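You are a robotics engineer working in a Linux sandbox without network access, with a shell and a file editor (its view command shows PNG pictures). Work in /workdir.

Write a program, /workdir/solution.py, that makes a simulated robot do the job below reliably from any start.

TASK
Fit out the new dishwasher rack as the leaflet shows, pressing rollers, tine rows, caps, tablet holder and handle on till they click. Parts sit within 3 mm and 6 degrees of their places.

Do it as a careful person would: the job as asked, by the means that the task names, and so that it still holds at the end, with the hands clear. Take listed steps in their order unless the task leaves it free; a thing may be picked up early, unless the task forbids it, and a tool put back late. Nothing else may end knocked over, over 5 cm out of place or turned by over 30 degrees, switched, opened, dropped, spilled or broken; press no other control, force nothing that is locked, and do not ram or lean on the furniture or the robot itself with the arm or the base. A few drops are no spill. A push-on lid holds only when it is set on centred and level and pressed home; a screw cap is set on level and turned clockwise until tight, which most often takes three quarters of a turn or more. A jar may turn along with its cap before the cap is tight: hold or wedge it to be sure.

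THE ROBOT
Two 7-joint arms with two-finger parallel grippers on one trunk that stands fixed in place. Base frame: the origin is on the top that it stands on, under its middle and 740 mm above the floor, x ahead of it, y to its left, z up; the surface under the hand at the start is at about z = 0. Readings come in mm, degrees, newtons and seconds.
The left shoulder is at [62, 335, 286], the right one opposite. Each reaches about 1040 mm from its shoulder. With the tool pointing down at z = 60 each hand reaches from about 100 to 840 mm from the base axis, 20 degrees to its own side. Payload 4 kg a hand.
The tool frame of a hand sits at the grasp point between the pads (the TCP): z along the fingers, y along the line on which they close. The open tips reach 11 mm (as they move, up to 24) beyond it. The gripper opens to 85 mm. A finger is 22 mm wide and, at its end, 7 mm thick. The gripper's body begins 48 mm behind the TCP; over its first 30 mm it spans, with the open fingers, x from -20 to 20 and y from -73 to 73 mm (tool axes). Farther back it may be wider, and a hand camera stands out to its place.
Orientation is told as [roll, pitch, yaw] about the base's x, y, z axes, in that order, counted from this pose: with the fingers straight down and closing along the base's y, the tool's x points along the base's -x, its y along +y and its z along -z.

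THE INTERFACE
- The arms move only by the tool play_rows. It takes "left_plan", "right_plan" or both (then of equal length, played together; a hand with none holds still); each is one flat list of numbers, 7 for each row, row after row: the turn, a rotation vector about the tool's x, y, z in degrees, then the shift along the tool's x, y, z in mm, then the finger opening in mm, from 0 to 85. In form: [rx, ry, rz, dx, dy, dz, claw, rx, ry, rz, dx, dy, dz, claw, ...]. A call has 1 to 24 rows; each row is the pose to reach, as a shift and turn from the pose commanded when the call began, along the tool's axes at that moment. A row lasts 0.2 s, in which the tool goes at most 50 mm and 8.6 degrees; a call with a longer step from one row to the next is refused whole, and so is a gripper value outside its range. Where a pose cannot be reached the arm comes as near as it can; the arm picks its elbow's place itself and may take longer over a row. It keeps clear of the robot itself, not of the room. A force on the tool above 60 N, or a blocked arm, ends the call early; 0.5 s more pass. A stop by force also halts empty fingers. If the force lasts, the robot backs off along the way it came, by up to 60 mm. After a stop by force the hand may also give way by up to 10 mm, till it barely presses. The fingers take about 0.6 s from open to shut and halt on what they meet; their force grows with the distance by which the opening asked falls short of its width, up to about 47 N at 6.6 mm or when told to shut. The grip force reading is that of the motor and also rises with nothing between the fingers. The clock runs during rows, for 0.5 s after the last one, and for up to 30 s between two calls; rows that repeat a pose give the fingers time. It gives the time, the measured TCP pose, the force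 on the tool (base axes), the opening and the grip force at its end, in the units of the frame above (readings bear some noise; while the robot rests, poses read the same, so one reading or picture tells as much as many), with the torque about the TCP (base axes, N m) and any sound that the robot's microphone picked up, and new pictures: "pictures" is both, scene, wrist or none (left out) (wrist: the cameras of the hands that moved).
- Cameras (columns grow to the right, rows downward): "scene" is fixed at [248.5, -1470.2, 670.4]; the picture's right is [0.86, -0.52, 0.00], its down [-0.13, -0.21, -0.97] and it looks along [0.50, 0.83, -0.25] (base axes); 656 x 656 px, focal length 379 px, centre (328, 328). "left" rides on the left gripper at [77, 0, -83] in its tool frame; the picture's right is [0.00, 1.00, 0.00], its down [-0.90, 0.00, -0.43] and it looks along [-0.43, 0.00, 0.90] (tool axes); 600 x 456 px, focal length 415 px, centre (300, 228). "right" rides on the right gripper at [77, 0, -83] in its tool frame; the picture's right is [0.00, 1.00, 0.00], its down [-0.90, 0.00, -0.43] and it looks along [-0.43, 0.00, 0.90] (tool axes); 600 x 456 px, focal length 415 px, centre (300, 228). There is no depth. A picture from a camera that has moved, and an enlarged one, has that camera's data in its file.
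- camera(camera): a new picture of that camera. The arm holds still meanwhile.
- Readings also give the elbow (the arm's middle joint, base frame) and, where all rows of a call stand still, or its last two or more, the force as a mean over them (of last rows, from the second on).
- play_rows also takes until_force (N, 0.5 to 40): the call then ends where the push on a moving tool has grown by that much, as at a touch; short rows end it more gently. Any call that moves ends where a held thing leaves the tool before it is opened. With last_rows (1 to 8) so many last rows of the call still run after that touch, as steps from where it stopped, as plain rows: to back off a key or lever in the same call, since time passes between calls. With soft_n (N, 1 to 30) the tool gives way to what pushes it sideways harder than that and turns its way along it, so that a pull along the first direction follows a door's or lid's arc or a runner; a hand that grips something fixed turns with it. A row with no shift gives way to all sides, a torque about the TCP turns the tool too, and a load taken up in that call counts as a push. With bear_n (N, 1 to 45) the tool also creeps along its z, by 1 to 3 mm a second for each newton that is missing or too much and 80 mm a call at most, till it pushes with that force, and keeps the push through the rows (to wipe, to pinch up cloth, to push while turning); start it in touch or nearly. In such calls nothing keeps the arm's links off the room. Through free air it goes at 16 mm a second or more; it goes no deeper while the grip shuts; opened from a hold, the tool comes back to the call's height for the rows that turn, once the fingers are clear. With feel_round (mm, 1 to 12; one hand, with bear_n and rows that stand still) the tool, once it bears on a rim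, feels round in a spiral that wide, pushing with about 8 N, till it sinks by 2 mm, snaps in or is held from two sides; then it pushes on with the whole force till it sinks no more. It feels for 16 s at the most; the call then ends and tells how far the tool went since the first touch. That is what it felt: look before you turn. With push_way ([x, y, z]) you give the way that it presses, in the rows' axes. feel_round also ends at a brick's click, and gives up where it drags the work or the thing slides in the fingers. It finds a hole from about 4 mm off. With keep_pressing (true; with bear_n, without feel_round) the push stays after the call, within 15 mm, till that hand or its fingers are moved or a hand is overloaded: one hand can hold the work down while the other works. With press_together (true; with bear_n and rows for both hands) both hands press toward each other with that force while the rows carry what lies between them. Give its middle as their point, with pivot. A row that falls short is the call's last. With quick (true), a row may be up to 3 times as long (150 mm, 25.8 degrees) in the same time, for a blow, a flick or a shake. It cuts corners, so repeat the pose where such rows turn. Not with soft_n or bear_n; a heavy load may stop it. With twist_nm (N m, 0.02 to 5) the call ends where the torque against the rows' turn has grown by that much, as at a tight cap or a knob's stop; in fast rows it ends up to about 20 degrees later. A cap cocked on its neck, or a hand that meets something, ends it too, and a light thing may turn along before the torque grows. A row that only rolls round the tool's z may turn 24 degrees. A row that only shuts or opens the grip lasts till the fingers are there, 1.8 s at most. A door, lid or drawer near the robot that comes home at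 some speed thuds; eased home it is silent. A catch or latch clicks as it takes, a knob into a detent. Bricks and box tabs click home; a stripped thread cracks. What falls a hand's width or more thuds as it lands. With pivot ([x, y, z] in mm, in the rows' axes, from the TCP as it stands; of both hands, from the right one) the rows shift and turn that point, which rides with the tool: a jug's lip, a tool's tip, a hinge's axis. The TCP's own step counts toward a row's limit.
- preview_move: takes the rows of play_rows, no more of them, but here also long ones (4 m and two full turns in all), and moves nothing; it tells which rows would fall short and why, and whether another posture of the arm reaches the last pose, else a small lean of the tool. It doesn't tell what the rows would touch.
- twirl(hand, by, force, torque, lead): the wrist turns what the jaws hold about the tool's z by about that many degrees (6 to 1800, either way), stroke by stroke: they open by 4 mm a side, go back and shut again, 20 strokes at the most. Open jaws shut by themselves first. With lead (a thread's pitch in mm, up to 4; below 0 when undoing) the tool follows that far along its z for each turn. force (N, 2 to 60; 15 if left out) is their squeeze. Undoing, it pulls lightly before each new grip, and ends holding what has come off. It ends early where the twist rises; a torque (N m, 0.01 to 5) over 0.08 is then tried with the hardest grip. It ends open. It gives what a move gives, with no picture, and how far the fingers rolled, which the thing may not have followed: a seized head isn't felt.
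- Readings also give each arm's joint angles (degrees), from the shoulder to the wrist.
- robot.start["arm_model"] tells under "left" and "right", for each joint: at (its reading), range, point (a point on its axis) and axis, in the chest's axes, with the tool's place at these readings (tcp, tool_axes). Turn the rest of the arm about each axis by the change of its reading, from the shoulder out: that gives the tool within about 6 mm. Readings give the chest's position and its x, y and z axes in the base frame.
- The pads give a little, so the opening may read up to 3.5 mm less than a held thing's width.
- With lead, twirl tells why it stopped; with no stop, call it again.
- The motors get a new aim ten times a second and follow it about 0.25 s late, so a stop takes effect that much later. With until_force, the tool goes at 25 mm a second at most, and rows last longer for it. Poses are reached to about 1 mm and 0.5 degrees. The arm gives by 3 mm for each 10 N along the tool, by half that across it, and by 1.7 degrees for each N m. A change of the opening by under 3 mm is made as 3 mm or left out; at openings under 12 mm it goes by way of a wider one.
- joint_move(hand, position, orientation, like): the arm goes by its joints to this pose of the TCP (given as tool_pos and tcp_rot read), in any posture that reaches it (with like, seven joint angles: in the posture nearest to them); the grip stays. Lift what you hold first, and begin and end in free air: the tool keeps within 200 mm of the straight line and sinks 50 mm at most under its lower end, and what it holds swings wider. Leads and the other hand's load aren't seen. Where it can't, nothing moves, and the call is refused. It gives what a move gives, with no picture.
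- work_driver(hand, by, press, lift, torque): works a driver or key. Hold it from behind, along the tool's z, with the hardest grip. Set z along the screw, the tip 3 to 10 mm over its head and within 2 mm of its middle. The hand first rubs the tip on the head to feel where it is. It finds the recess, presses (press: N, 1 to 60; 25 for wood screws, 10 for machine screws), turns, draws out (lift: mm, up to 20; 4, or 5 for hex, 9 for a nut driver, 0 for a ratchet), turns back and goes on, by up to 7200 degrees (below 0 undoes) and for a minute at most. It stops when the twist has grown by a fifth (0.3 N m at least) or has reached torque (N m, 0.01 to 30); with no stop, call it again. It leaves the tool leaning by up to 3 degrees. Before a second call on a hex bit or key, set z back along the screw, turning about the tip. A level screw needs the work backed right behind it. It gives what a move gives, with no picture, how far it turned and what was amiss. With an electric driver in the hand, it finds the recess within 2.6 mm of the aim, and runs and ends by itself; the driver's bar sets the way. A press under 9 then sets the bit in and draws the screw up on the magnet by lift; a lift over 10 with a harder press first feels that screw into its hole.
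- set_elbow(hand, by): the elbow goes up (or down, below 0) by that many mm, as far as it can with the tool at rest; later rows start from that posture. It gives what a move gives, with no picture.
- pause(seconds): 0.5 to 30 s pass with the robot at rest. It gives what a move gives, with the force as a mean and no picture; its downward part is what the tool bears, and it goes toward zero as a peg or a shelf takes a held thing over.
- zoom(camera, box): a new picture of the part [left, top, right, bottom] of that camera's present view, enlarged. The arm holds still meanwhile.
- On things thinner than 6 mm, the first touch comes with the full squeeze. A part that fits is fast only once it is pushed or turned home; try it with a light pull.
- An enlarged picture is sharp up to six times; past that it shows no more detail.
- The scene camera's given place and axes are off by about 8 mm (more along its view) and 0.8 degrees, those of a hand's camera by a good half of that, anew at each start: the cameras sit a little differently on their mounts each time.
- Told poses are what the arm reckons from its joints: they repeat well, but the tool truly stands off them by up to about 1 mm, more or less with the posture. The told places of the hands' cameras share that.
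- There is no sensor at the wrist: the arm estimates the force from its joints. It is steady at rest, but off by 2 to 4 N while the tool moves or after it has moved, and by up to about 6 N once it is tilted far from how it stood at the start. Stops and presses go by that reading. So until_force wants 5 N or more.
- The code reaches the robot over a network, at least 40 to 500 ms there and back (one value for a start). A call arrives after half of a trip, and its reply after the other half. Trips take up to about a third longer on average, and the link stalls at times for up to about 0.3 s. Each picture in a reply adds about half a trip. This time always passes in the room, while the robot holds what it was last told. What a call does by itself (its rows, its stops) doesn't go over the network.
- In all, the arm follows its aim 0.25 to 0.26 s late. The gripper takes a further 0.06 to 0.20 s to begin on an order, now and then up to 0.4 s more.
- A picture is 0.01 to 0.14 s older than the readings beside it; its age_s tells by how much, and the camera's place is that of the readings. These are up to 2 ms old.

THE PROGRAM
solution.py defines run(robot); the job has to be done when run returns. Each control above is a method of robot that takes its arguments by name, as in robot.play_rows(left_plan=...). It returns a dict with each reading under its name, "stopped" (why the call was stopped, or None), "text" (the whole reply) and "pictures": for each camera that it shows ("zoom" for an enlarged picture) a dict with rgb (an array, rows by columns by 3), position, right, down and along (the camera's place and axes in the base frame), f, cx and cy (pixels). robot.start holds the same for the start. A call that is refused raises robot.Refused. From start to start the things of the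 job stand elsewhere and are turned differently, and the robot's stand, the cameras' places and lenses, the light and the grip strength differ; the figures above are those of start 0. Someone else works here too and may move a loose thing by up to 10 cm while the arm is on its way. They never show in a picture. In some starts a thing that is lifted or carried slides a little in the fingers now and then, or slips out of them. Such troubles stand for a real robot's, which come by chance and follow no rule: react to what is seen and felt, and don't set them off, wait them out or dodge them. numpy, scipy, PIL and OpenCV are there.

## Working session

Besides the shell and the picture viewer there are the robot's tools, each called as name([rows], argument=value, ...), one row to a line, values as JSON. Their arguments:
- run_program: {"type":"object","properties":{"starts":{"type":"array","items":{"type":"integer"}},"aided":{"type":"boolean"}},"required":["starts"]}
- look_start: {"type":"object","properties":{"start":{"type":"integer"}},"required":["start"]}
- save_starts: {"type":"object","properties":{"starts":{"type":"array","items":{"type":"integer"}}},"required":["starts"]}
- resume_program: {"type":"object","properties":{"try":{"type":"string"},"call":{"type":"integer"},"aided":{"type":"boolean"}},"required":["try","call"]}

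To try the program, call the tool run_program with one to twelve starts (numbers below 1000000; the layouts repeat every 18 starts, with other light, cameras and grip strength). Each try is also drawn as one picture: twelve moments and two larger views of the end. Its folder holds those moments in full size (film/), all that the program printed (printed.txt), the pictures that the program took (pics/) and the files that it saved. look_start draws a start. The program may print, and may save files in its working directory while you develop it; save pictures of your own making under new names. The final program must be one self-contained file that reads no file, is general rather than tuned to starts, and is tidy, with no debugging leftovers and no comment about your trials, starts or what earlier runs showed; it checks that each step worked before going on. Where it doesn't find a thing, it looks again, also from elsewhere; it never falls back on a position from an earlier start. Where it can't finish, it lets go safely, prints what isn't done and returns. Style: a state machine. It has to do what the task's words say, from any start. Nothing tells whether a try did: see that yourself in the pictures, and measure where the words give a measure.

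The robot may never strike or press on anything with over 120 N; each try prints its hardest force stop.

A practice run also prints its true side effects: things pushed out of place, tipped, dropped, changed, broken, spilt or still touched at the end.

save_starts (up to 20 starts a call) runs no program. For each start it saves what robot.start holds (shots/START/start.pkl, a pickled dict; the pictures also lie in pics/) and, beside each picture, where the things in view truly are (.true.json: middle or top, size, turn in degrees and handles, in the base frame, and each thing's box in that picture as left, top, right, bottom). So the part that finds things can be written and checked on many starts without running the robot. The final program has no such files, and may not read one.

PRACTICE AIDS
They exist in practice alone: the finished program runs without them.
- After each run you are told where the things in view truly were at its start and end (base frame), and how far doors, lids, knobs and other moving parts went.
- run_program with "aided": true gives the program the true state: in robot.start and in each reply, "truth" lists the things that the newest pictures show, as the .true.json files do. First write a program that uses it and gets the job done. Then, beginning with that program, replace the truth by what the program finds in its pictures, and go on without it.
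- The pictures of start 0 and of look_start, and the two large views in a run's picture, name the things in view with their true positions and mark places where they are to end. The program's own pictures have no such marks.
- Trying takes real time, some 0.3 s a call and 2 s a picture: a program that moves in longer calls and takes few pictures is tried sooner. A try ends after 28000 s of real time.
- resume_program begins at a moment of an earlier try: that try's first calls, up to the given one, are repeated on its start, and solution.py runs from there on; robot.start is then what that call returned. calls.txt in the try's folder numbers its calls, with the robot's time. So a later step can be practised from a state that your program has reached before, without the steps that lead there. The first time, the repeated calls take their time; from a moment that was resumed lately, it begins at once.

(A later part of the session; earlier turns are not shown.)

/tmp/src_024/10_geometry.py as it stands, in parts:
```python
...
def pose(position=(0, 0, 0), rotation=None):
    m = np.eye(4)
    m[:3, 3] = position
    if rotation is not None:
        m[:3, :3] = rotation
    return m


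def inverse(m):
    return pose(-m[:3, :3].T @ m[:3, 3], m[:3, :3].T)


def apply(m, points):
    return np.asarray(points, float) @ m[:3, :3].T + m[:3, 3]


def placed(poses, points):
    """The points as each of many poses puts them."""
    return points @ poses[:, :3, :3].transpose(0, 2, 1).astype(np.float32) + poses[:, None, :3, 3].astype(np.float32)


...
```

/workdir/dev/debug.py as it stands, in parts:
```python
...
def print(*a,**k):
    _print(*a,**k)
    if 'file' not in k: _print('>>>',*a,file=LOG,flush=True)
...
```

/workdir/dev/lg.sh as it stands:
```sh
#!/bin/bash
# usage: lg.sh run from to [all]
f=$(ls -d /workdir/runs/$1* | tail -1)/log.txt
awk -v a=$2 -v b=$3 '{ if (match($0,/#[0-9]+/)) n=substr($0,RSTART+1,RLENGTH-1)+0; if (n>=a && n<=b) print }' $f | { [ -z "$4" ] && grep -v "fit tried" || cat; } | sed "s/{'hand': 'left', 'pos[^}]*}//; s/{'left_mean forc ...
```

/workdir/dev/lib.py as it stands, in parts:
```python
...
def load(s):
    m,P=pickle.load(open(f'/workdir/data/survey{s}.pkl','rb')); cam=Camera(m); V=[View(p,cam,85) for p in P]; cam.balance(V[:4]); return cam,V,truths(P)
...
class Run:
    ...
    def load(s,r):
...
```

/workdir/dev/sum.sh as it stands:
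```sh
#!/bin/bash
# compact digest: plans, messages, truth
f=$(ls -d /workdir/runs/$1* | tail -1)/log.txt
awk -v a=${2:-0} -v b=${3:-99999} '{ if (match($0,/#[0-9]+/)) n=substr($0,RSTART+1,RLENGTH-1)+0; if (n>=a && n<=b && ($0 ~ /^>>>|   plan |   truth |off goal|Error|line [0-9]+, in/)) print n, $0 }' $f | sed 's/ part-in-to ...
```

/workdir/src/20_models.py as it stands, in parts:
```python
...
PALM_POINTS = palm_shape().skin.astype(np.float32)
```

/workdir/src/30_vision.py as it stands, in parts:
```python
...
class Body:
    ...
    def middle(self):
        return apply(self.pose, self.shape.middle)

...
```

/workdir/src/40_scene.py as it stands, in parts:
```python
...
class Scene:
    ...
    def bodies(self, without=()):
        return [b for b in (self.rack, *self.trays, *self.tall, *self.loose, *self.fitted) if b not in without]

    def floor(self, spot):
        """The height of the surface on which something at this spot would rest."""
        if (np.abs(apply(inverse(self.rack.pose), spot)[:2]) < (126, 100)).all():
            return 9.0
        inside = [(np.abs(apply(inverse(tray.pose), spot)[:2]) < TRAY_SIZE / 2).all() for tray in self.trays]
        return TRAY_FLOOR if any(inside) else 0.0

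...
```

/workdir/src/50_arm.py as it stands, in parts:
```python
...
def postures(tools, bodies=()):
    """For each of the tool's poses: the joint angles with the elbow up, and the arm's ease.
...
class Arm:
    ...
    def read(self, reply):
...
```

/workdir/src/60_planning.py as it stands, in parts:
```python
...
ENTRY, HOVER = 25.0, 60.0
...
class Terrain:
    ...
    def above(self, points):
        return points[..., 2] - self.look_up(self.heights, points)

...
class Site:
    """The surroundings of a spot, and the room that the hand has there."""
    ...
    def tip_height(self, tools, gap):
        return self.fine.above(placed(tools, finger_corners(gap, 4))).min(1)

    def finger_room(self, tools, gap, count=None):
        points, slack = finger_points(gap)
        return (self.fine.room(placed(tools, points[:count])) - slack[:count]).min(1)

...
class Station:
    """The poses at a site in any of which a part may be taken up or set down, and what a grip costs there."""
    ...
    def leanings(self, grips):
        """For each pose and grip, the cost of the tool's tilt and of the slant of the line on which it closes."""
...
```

View /workdir/start0/pics/000_scene.png

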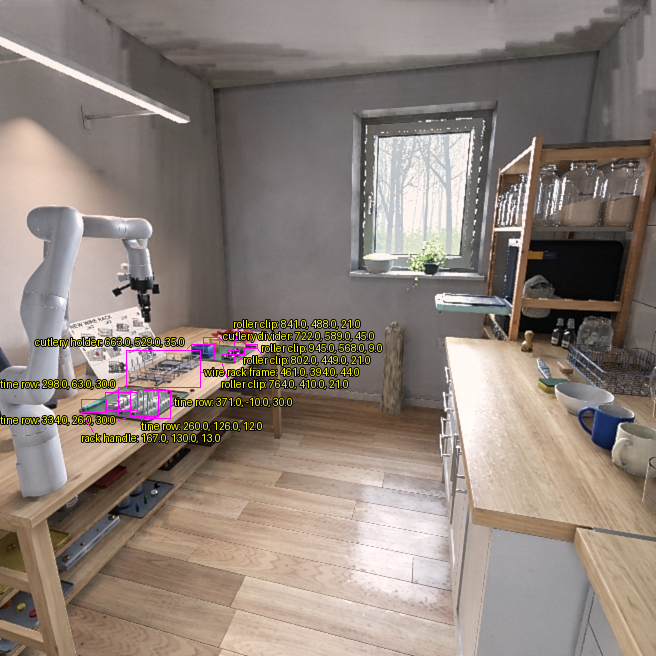

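```bash
cd /workdir; dev/lg.sh 026_start13 920 966 | grep -v "join\|^== "; echo; dev/lg.sh 026_start12 1032 1070 | grep -v "join\|^== "
```

```text
 #922 play u7 n=8 p[597.1 376.2 103.7] F[ 1.6 -1.7 -0.1] w38.1/50 
 #923 camera
 fit held tablet holder sup 0.82 n48 d[ 0.5 0. -0.8 -0.1 -0.1 -0.3] at[ 0.5 -0.1 21.1] 
 fit follow rack sup 0.91 n224 d[ 1.1 -0.2 0.1 -0. 0.1 -0. ] at[501.9 352.8 44.1] 
 #924 play u7 n=11 p[597.7 375.7 57.8] F[ 1. -2.3 0.4] w38.1/50 
 #925 camera
 fit held tablet holder sup 0.87 n49 d[ 0.9 -0. -0.8 -0.1 0.6 -0.3] at[ 0.7 -0.1 21. ] 
 fit follow rack sup 0.77 n198 d[ 0. 0.1 0.3 -0. 0.2 -0.1] at[501.9 352.9 44.3] 
 #926 play n=3 p[598.2 376.1 52.1] F[ 0.6 -2.2 0. ] w38.1/50 
 #927 play n=2 p[598.2 375.9 52.1] F[ 0.2 -1.5 -1.4] w38.1/51 
 #928 play n=2 p[598.2 376.1 53.2] F[-0.2 -0.3 -1.1] w38.1/50 
 #929 play u7 n=11 p[598.4 375.8 50. ] F[-0.1 0.2 0.2] w38.1/50 TOUCH row 6
 #930 play {'bear_n': 12.0, 'feel_round': 4.0, 'push_way': [-0.4909037536151407, 0.001520554177310438, 0.8712124841860104]} n=2 p[597.7 374.3 46.8] F[ 5. -1.7 6. ] w38.1/50 {'the left tool w
 #931 play n=2 p[597.7 374.4 46.8] F[ 2.6 -1. 11.5] w38.1/50 
 #932 play n=2 p[597.7 374.4 46.8] F[-1.1 -0.8 17.9] w38.1/50 
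 #933 play n=2 p[597.8 374.3 46.7] F[-4.4 -0.8 22.3] w38.1/50 
 #934 play n=2 p[598. 374.3 46.4] F[-4.6 -0.8 23.3] w38.1/50 
 #935 play n=2 p[598.1 374.3 46.3] F[-3.7 -0.7 25.2] w38.1/49 
 #936 play n=2 p[598.3 374.2 46. ] F[-3.6 -1.1 26.2] w37.7/50 
 #937 play n=2 p[598.4 374.2 45.9] F[-4.2 -1. 26.8] w37.7/50 
 #938 play n=2 p[598.4 374.2 45.9] F[ 6.7 -1. 9.8] w37.7/50 
 #939 play n=2 p[597. 374.3 45.9] F[ 5.3 -0.6 5.4] w37.7/49 
 #940 camera
 fit held tablet holder sup 0.89 n50 d[ 1.2 -0.1 -2. -0. -2.1 -0. ] at[ 1.6 -0.1 20.1] 
 fit follow rack sup 0.80 n158 d[-4.5 -0.2 0.2 -0. 0.2 -0.7] at[497.4 352.7 44.2] 
 off goal p [ 4.2 -0.1 5.9 0.3 1.9 -0. ] 
 #941 play n=7 p[594. 372.8 96.6] F[ 0.3 -1.1 -1.4] w37.7/49 
>>> tablet holder: it did not go on its seat
 #942 play n=2 p[594.2 373.6 133.6] F[ 1. -0.9 -1.5] w37.7/49 
 #946 play u7 n=8 p[592.8 374.3 99.8] F[ 0.9 -1.8 -0.2] w37.7/49 
 #947 camera
 fit held tablet holder sup 0.89 n50 d[ 1.2 -0.1 -1.9 0. -1.6 0. ] at[ 1.5 -0.1 20.2] 
 fit follow rack sup 0.88 n192 d[-2.2 -1.7 0.1 0. 0.1 -0.7] at[495.1 350.9 44.1] 
 #948 play u7 n=10 p[590.9 371.8 56.4] F[ 0.6 -0.4 -0.9] w37.7/49 
 #949 camera
 fit held tablet holder sup 0.89 n50 d[ 1.2 -0.1 -2. 0. -1.9 0.1] at[ 1.5 -0.1 20.1] 
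 fit follow rack sup 0.79 n191 d[-0.3 0.2 0.1 0.1 0.3 -0. ] at[494.9 351.1 44.1] 
 #950 play n=3 p[590.8 371.1 52. ] F[ 1.1 -1.8 -0.3] w37.7/50 
 #951 play n=2 p[590.2 371.3 50.4] F[ 0.8 -2.1 0.3] w37.7/50 
 #952 play n=2 p[590. 371.3 50.7] F[ 0.9 -1.8 0.3] w37.7/49 
 #953 play u7 n=11 p[591.1 371.8 50.6] F[ 0.7 -2. 0.2] w37.7/50 TOUCH row 5
 #954 play {'bear_n': 12.0, 'feel_round': 4.0, 'push_way': [-0.5254716510722677, 0.0014849447632992057, 0.8508098135649559]} n=2 p[592. 367. 47.] F[ 7.5 -3.7 6.9] w37.7/50 {'the left tool we
 #955 play n=2 p[592.1 367.1 47. ] F[ 3.7 -4.2 11.7] w37.7/49 
 #956 play n=2 p[592. 367.1 46.2] F[ 0.8 -4. 14.4] w37.7/49 
 #957 play n=2 p[592. 367.1 45.8] F[-1.4 -4.3 19.4] w37.7/50 
 #958 play n=2 p[592. 367.2 45.5] F[-2.1 -4.1 21.3] w37.7/49 
 #959 play n=2 p[592.2 367.1 45.2] F[-5. -2.9 25.7] w37.7/50 
 #960 play n=2 p[592.2 367. 45.1] F[-3.8 -2.7 25.8] w37.7/50 
 #961 play n=2 p[592.2 367.1 44.8] F[-4.4 -2.8 27.3] w37.7/49 
 #962 play n=2 p[592.4 367. 44.5] F[-5.1 -2.9 29.2] w37.7/50 
 #963 play n=2 p[592.4 367. 44.5] F[ 6.3 -2.5 10.9] w37.7/49 
 #964 play n=2 p[591.7 367.2 44.6] F[ 7.2 -2.2 7.1] w37.7/50 
 #965 camera
 fit held tablet holder sup 0.83 n50 d[ 1.3 -0.1 -2.3 0. -2.2 0.1] at[ 1.7 -0. 19.9] 
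 fit follow rack sup 0.82 n159 d[-2.2 -2.2 0.3 0.1 0.2 -1.1] at[492.7 348.8 44.3] 
 off goal p [ 3. -0.2 4.8 -0.1 -1.1 0.9] 
 #966 play n=7 p[586.4 368.4 95.4] F[ 1. -1.8 -0.7] w37.7/49 
>>> tablet holder: it did not go on its seat

 #1034 play u7 n=8 p[540.9 438.9 104. ] F[0.6 1.6 0.9] w37.5/47 
 #1035 camera
 fit held tablet holder sup 0.95 n76 d[ 0.2 0.1 -0.2 -0.1 -0.3 -0.2] at[ 2.7 0.1 20.2] 
 fit follow rack sup 0.82 n269 d[-0.9 -0.5 0.4 -0.1 -0.2 0.5] at[530.1 337. 44.4] 
 #1036 play u7 n=11 p[539.8 438.8 58.7] F[-0.7 0.4 2. ] w37.5/47 
 #1037 camera
 fit held tablet holder sup 0.94 n76 d[ 0.2 0.2 -0.3 -0.2 -0.3 -0.3] at[ 2.8 0.1 20.1] 
 fit follow rack sup 0.80 n205 d[-0.2 -0. 0.8 -0.2 -0. -0. ] at[530. 337. 44.8] 
 #1038 play n=2 p[538.3 437.9 54.1] F[0.1 0.4 3. ] w37.5/47 
 #1039 play n=2 p[539.4 438.8 53.8] F[ 0.1 -0.6 2.1] w37.5/47 
 #1040 play n=2 p[539.8 438.4 54. ] F[-0.2 -0.3 1.7] w37.5/47 
 #1041 play u7 n=11 p[539.7 438.9 50.5] F[0.8 0.6 2.9] w37.5/48 TOUCH row 6
 #1042 play {'bear_n': 12.0, 'feel_round': 4.0, 'push_way': [-0.2554457579357905, 0.006749645738004961, 0.9667998278004711]} n=2 p[538.4 439.4 47.2] F[-0.4 -5.5 10.1] w37.5/46 {'the left too
 #1043 play n=2 p[538.5 439.4 47.2] F[-2.6 -5.9 16.5] w37.5/46 
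 #1044 play n=2 p[538.6 439.6 47. ] F[-4.5 -6.2 22.2] w37.5/47 
 #1045 play n=2 p[538.7 439.7 46.8] F[-5. -4.9 24.1] w37.5/46 
 #1046 play n=2 p[538.5 440.1 46.3] F[-4. -5. 25.2] w37.5/46 
 #1047 play n=2 p[538.6 440.2 45.9] F[-4.6 -3.7 26.9] w37.5/46 
 #1048 play n=2 p[538.6 440.2 45.9] F[-4.5 -3.9 26.6] w37.5/46 
 #1049 play n=2 p[538.5 440.2 45.9] F[-3.7 -2.9 28.4] w37.5/46 
 #1050 play n=2 p[538.5 440.2 45.8] F[ 2. -0.4 12.5] w37.5/46 
 #1051 play n=2 p[537.6 439.8 46.1] F[3.8 0. 5.5] w37.5/46 
 #1052 camera
 fit held tablet holder sup 0.60 n58 d[ 1. 0. -1.9 0.2 -1.2 0.3] at[ 3.8 0.1 18.6] 
 fit follow rack sup 0.80 n149 d[-0.9 -1.8 0.9 0. -0.3 0.7] at[528.8 335.1 44.9] 
 off goal p [ 1. 4. 4.5 -0.8 0.9 -1.1] 
 #1053 play n=7 p[534.7 439.5 99.4] F[ 0.1 -0.6 -6.6] w37.2/46 
>>> tablet holder: it did not go on its seat
 #1054 play n=2 p[535.4 439.2 135.3] F[ 1.8 -0.6 0.5] w37.2/44 
 #1056 play u7 n=8 p[537. 436. 100.7] F[1. 0.6 2.9] w37.2/44 
 #1057 camera
 fit held tablet holder sup 0.94 n58 d[ 0.8 0.3 -1.2 -0.8 3.7 -0.7] at[ 2.4 0.1 19. ] 
 fit follow rack sup 0.21 n266 d[-2.8 1.3 -0.2 -0. -0. -0.5] at[526.2 336.4 43.8] 
 fit follow rack sup 0.79 n356 d[-0.1 0.2 0.5 -0.1 -0.2 -0.1] at[536.9 349.2 44.5] 
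 #1058 play u7 n=11 p[554.5 451.6 58.2] F[0.7 0.2 1.3] w37.2/44 
 #1059 camera
 fit held tablet holder sup 0.93 n58 d[ 0.7 0.3 -1.2 -0.7 3.6 -0.7] at[ 2.3 0.1 19. ] 
 fit follow rack sup 0.82 n181 d[-0.2 0.4 0.9 -0.1 -0.1 -0. ] at[536.8 349.6 44.9] 
 #1060 play n=2 p[555. 451.7 53.6] F[ 0.2 -0.4 2.1] w37.2/44 
 #1061 play n=2 p[555. 451.5 54.8] F[ 0.9 -0.7 0.6] w37.2/44 
 #1062 play n=2 p[554.9 451.4 53.7] F[ 0.4 -0.1 0.8] w37.2/44 
 #1063 play u7 n=11 p[554.9 452. 50. ] F[ 1.2 -0.1 1. ] w37.2/45 TOUCH row 7
 #1064 play {'bear_n': 12.0, 'feel_round': 4.0, 'push_way': [-0.19423435121997198, 0.010272350614535089, 0.9809013689556196]} n=2 p[555.8 454.2 47.5] F[-3.4 1. 7.9] w37.2/44 {'the left tool 
 #1065 play n=2 p[555.9 454.2 47.4] F[-5.4 1.2 11.7] w37.2/44 
 #1066 play n=2 p[555.8 454.2 47.4] F[-6.3 0.5 16.9] w37.2/44 
 #1067 play n=2 p[555.6 454.1 43.8] F[-2.6 0.5 13.3] w37.2/45 {'heard': 'snap'}
 #1068 play n=2 p[555.6 454.1 43.8] F[-0.1 2.3 7.1] w37.2/44 
 #1069 play n=2 p[555.6 454.1 43.8] F[0.6 2.4 5.2] w37.2/44 
 off goal p [ 0.8 2.4 1.1 0.1 -0.2 0.1] snap
 #1070 play n=1 p[555.6 454.1 43.8] F[0.5 0. 0.4] w45.9/0 
```

```bash
cd /workdir; cat dev/show.py; python3 dev/show.py 026_start16 full 1172 1184
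```

```text
exec(open('/workdir/dev/lib.py').read())
run=Run(sys.argv[1]); ims=[]; mode=sys.argv[2]
for n in map(int,sys.argv[3:]):
    V,S,part,held=run.load(n); v=[v for v in V if v.n==n][0]
    tgt=held if held and run.rec(n)['state'] not in('grasp','release','verify','inspect') else part
    if mode=='full': im=draw(v,[b for b in [S.rack,*S.loose,*S.fitted]+([tgt] if tgt and tgt not in S.loose+S.fitted else [])])
    elif mode=='raw': im=draw(v,[])
    elif mode=='rawpart':
        px,_=v.project(apply(v.place(tgt),tgt.shape.skin)); lo=np.maximum(px.min(0)-30,0).astype(int); hi=(px.max(0)+30).astype(int); im=draw(v,[],(),3,(*lo,*hi))
    else: im=around(v,tgt,3,30,[b for b in S.bodies(S.trays) if b is not part])
    im=np.ascontiguousarray(im); cv2.putText(im,str(n),(5,18),0,.6,(255,255,255),2); ims.append(im)
cv2.imwrite('/tmp/s.png',sheet(ims,1800))
```

View /tmp/s.png

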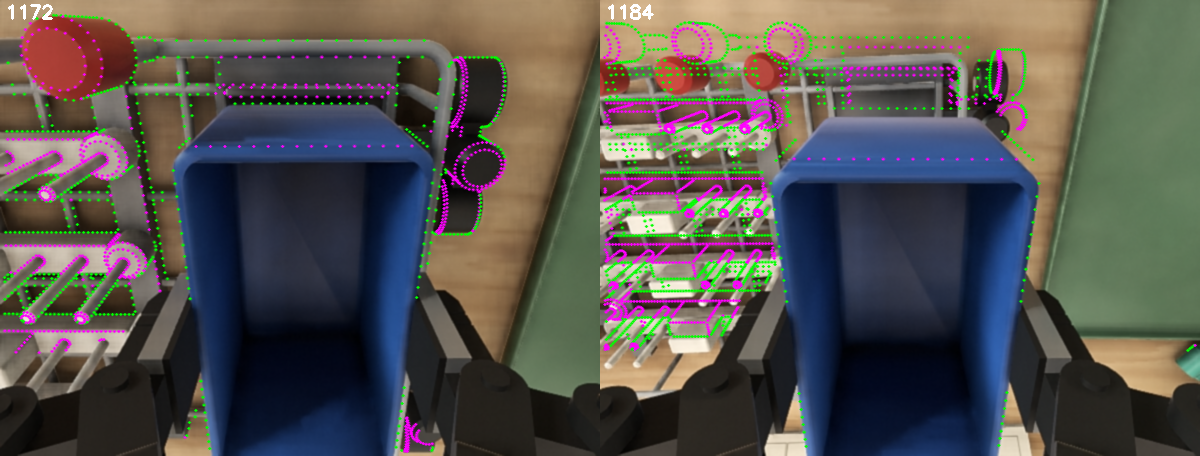

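```bash
cd /workdir; grep -h -A1 "feel_round" runs/026_start1[23]/log.txt | grep feel_round | sed "s/.*n=2 //" | cut -c1-420 | sed "s/'left_mean force.*//"; grep -h "TOUCH\|stopped" runs/026_start16/log.txt | sed -n '20,22p' | cut -c1-700
```

```text
p[516.1 506.5  25. ] F[ 2.7 -0.5  2.1] w67.9/47 {'stopped': 'stopped in row 2 (left hand): it sank and bears again, or is held from two sides; the commanded pose is now the measured one', 'the left tool went since the first touch': [-1.3, 0.5, -9.1], 'heard': 'snap'}
p[538.4 439.4  47.2] F[-0.4 -5.5 10.1] w37.5/46 {'the left tool went since the first touch': [-1.2, 0.7, -3.1]}
p[555.8 454.2  47.5] F[-3.4  1.   7.9] w37.2/44 {'the left tool went since the first touch': [1.0, 2.0, -2.2]}
p[624.1 385.1  70.6] F[0.2 0.7 1.4] w84.9/47 {'stopped': 'stopped in row 2 (left hand): it sank and bears again, or is held from two sides; the commanded pose is now the measured one', 'the left tool went since the first touch': [-0.6, -0.7, -6.0]}
p[439.1 197.6  26.1] F[-0.6 -0.3  2.2] w68.1/50 {'stopped': 'stopped in row 2 (left hand): it sank and bears again, or is held from two sides; the commanded pose is now the measured one', 'the left tool went since the first touch': [-1.3, -0.5, -8.9], 'heard': 'snap'}
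p[597.7 374.3  46.8] F[ 5.  -1.7  6. ] w38.1/50 {'the left tool went since the first touch': [-0.5, -1.4, -3.0]}
p[592. 367.  47.] F[ 7.5 -3.7  6.9] w37.7/50 {'the left tool went since the first touch': [0.8, -4.5, -3.4]}
p[588.5 362.8  49.4] F[-1.1 -5.6  6.1] w37.7/50 {'the left tool went since the first touch': [-0.8, -0.4, -1.0]}
p[591.3 352.9  47.5] F[ 5.4 -4.1  8.3] w36.6/47 {'the left tool went since the first touch': [0.3, -0.6, -1.0]}
p[542.8 269.7  70. ] F[ 1.5 -2.1  1.5] w84.7/50 {'stopped': 'stopped in row 2 (left hand): it sank and bears again, or is held from two sides; the commanded pose is now the measured one', 'the left tool went since the first touch': [-1.1, 0.3, -6.1]}
    #989 play {'until_force': 7.0} n=10 p[564.8 279.3 121.2] F[-1.1  1.6  2.7] w0.0/37 {'stopped': "stopped in row 10 (left hand): the force on the tool changed by as much as was asked; the commanded pose now lies on the row's line, as far along as the tool got"}
    #1036 play {'until_force': 7.0} n=13 p[523.5 243.8 106. ] F[-0.7  1.7  1.7] w13.6/36 {'stopped': "stopped in row 7 (left hand): the force on the tool changed by as much as was asked; the commanded pose now lies on the row's line, as far along as the tool got"}
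    #1112 play {'until_force': 7.0} n=11 p[395.3 336.7  46.1] F[-0.3  2.6  1.5] w38.1/46 {'stopped': "stopped in row 7 (left hand): the force on the tool changed by as much as was asked; the commanded pose now lies on the row's line, as far along as the tool got"}
```

```bash
cd /workdir; python3 dev/show.py 026_start13 full 925 940 965; cp /tmp/s.png /tmp/s1.png; python3 dev/show.py 026_start12 full 1037 1052 1057; python3 -c "
import cv2,numpy as np
cv2.imwrite('/tmp/s.png',np.vstack([cv2.imread('/tmp/s1.png'),cv2.imread('/tmp/s.png')]))"; for f in runs/02[46]_*/log.txt; do awk -v f=$f '/fitted a prong cap/{c++} c==6&&/off goal/{print f,$0} /fitted a tablet/{exit}' $f; done
```

```text
runs/024_start12/log.txt    off goal i [ 0.2  0.1  7.2 -0.1  0.  -0.2] 
runs/024_start12/log.txt    off goal p [ 0.3  0.3  1.   0.3 -0.5 -0.5] snap
runs/024_start16/log.txt    off goal i [ 0.4 -0.   7.3  0.1 -0.1 -0.2] 
runs/024_start16/log.txt    off goal p [-0.2 -0.5  0.6 -0.2 -0.3  0. ] snap
runs/026_start12/log.txt    off goal p [ 1.   4.   4.5 -0.8  0.9 -1.1] 
runs/026_start12/log.txt    off goal p [ 0.8  2.4  1.1  0.1 -0.2  0.1] snap
runs/026_start13/log.txt    off goal p [ 4.2 -0.1  5.9  0.3  1.9 -0. ] 
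runs/026_start13/log.txt    off goal p [ 3.  -0.2  4.8 -0.1 -1.1  0.9] 
runs/026_start13/log.txt    off goal p [ 3.7 -0.3  3.9  0.5 -0.1  0.1] 
runs/026_start13/log.txt    off goal p [-0.1 -0.4  0.8  0.  -0.9  0.1] snap
runs/026_start16/log.txt    off goal p [-0.2 -1.   4.4 -0.3 -0.3 -0.1] 
runs/026_start3/log.txt    off goal p [-3.8  1.6  1.6 -0.2 -0.4  0.2] snap
```

View /tmp/s.png

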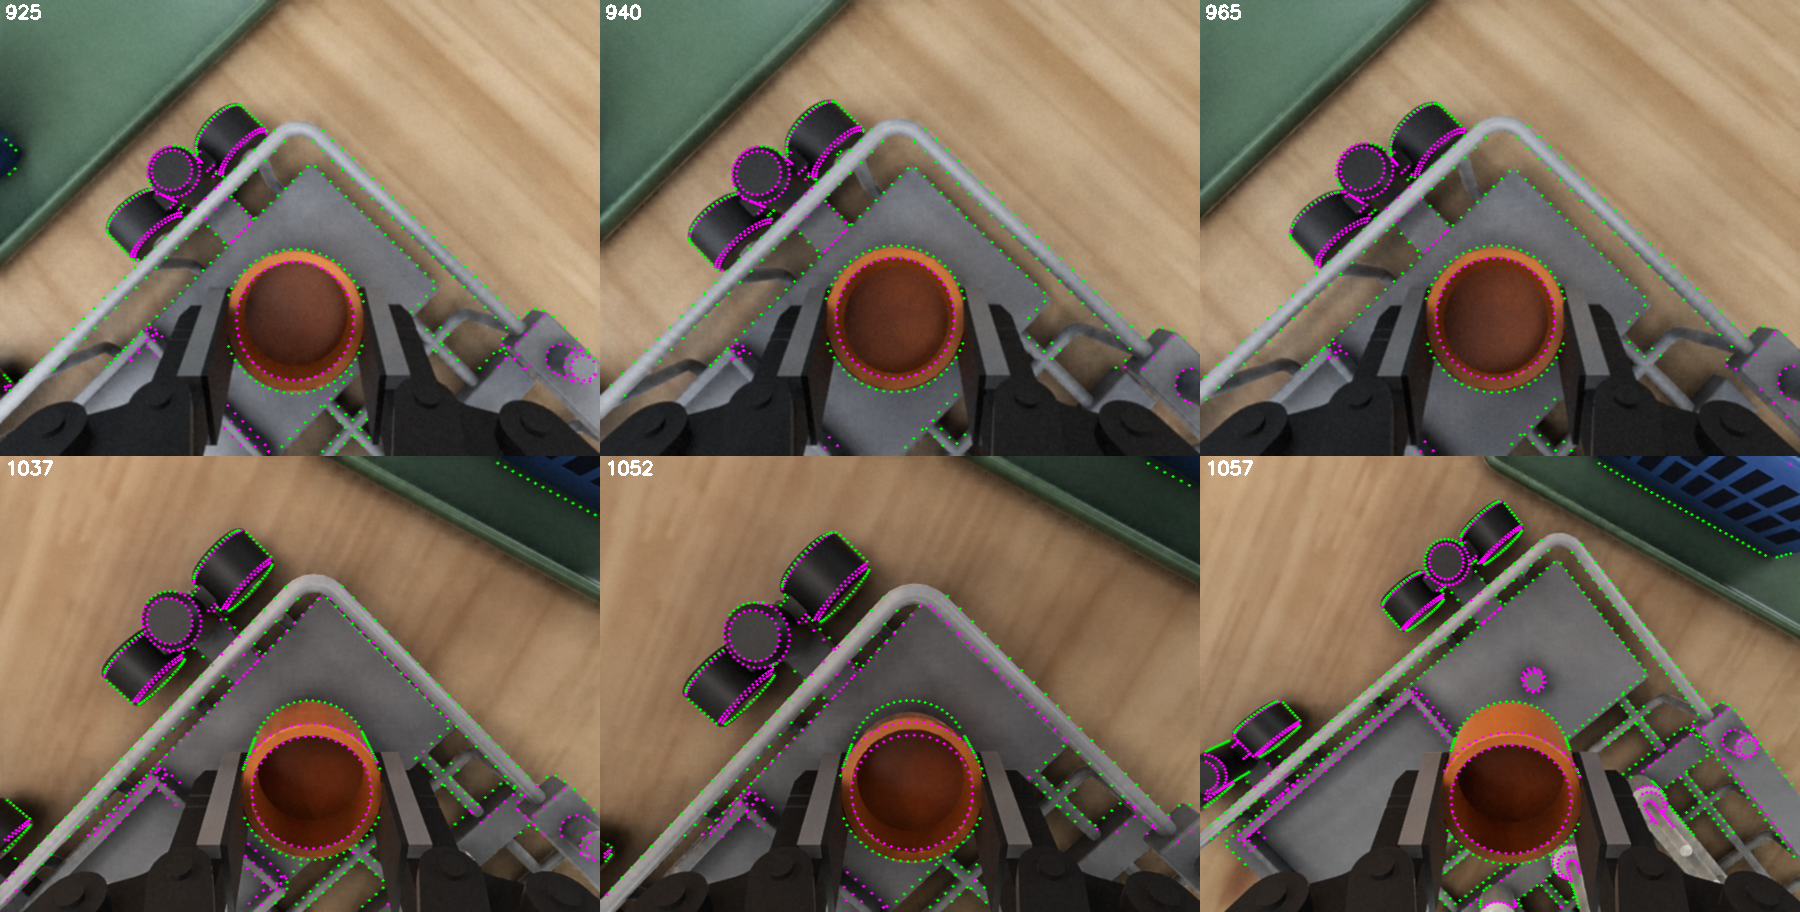

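```bash
cd /workdir; dev/sum.sh 024_start5 | cut -c1-500 | head -5; python3 dev/show.py 026_start5 full 253 257 2>&1 | tail -1; grep -n "camera" runs/026_start5/log.txt | awk '{print $2}' | tr '\n' ' ' | cut -c1-600
```

```text
33 T clip [-0.1 -0.3 -0.8] 0 mine 0 [4.0, 37.0];33 plan S0.3 h1 15u/0>14u/0 g76,76;54 off goal i [0.5 -0.2 7.7 -0.1 -0.1 -0.1] ;62 off goal p [0.3 -0.1 -0.7 0.2 -0.1 -0.2] snap;66 
>>> fitted a roller clip;66 T clip [0.5 -0.3 0.1] 0 mine 0 [3.0, 36.0];74 T clip [-0.2 -0.4 -0.8] 0 mine 0 [4.0, 37.0];74 plan S0.3 h1 15u/0>14u/0 g76,76;96 off goal i [1. -0.7 8.4 0.1 -0.1 -0.2] ;105 off goal p [0.3 -1.1 0.3 0. -0.2 0.] snap;109 
>>> fitted a roller clip;109 T clip [1. -0.3 0.1] 0 mine 0 [3.0, 36.0];120 T clip [-0.7 -0.8 -0.3] 0 mine 0 [4.0, 37.0];120 plan S0.6 h1 22d/0>22d/0 g76,76;140 off goal i [0.4 -0.3 1.2 -0. 0.1 -0.1] ;149 off goal p [0.5 -0.6 -0.9 0. -0.2 -0.1] snap;153 
>>> fitted a roller clip;153 T clip [0.4 -0.1 0.5] 0 mine 0 [3.0, 36.0];166 T clip [0.7 0.1 -0.1] 90 mine 90 [4.0, 22.0];166 plan r1:19.0 h1 30u/0>29u/0 g76,76;201 T clip [-0.5 0.2 -0.2] 90 mine 90 [0.0, 18.0];201 plan S5.1 h1 60u/0>29d/0 g76,76;226 off goal i [-0.2 -0.6 1.4 0.4 0. -0.1] ;232 off goal p [0.2 -0.6 -0.2 0.6 -0. -0.1] snap;236 
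>>> fitted a roller clip;236 T clip [-0.1 0.1 0.4] 0 mine 0 [3.0, 36.0];247 T row [-0.5 -0.2 -0.2] 0 mine 0 [4.0, 56.0];247 plan S0.0 h0 0u/0>0d/0 g20,20;266 off goal i [0. 0.2 1.2 -0. -0.2 0.1] ;272 off goal p [-0.3 -0.2 1.1 -0.3 -0.1 -0.] ;290 
IndexError: list index out of range
#5 #8 #10 #13 #16 #19 #21 #24 #28 #33 #38 #42 #47 #50 #53 #57 #63 #66 #68 #73 #78 #82 #93 #95 #108 #116 #120 #140 #145 #150 #162 #164 #184 #188 #192 #202 #204 #216 #225 #230 #252 #257 #262 #267 #272 #277 #282 #287 #292 #297 #302 #307 #312 #317 #322 #327 #332 #337 #342 #347 #352 #357 #362 #367 #372 #377 #382 #387 #392 #397 #402 #407 #412 #417 #422 #427 #432 #437 #442 #447 #452 #457 
```

```bash
cd /workdir; python3 dev/show.py 026_start5 full 252 257 2>&1 | tail -1; cat > /tmp/p5.py <<'EOF'
exec(open('/workdir/dev/lib.py').read())
exec(open('/workdir/dev/p1.py').read().split('for s in map')[0].split('\n',1)[1])
run=Run('026_start5'); V,S,part,held=run.load(257)
print(part.pose.round(2), S.floor(part.middle()), [apply(inverse(t.pose),part.middle()) for t in S.trays])
kind=part.kind; bodies=S.bodies([part]); site=Site(bodies,part.middle()); st=Station(site,part.pose@kind.spins)
grips,own,holds=kind.grips
for h in range(len(kind.holds)):
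    g=grips[holds==h]; hold=kind.holds[h]; lean=st.leanings(g); i,j=np.nonzero(np.isfinite(lean)); t=st.poses[i]@g[j]
    a=np.minimum(site.tip_height(t,hold.shut),site.tip_height(t,hold.gap))>=1
    b=site.finger_room(t,hold.gap)>=.9
    c=np.minimum(postures(t,bodies)[1],postures(pose(HOVER*Z)@t)[1])>=3
    d=site.coarse.above(placed(t,PALM_POINTS)).min(1)>=4
    print(h,len(t),a.sum(),b.sum(),c.sum(),d.sum(),'ab',(a&b).sum(),'acd',(a&c&d).sum(),'all',(a&b&c&d).sum(), 'best room',site.finger_room(t[a&c&d],hold.gap).max() if (a&c&d).any() else None)
EOF
python3 /tmp/p5.py
```

```text
[[  0.     0.5    0.87 882.26]
 [ -0.    -0.87   0.5  528.67]
 [  1.    -0.     0.    13.03]
 [  0.     0.     0.     1.  ]] 4.0 [array([729.48, -94.05,  13.27]), array([ 103.26, -114.06,   14.18])]
0 0 0 0 0 0 ab 0 acd 0 all 0 best room None
1 6296 72 360 1942 4936 ab 72 acd 0 all 0 best room None
2 216 72 8 0 178 ab 8 acd 0 all 0 best room None
3 2036 204 140 352 1682 ab 84 acd 0 all 0 best room None
4 2776 375 408 0 2345 ab 316 acd 0 all 0 best room None
5 464 133 66 0 380 ab 64 acd 0 all 0 best room None
```

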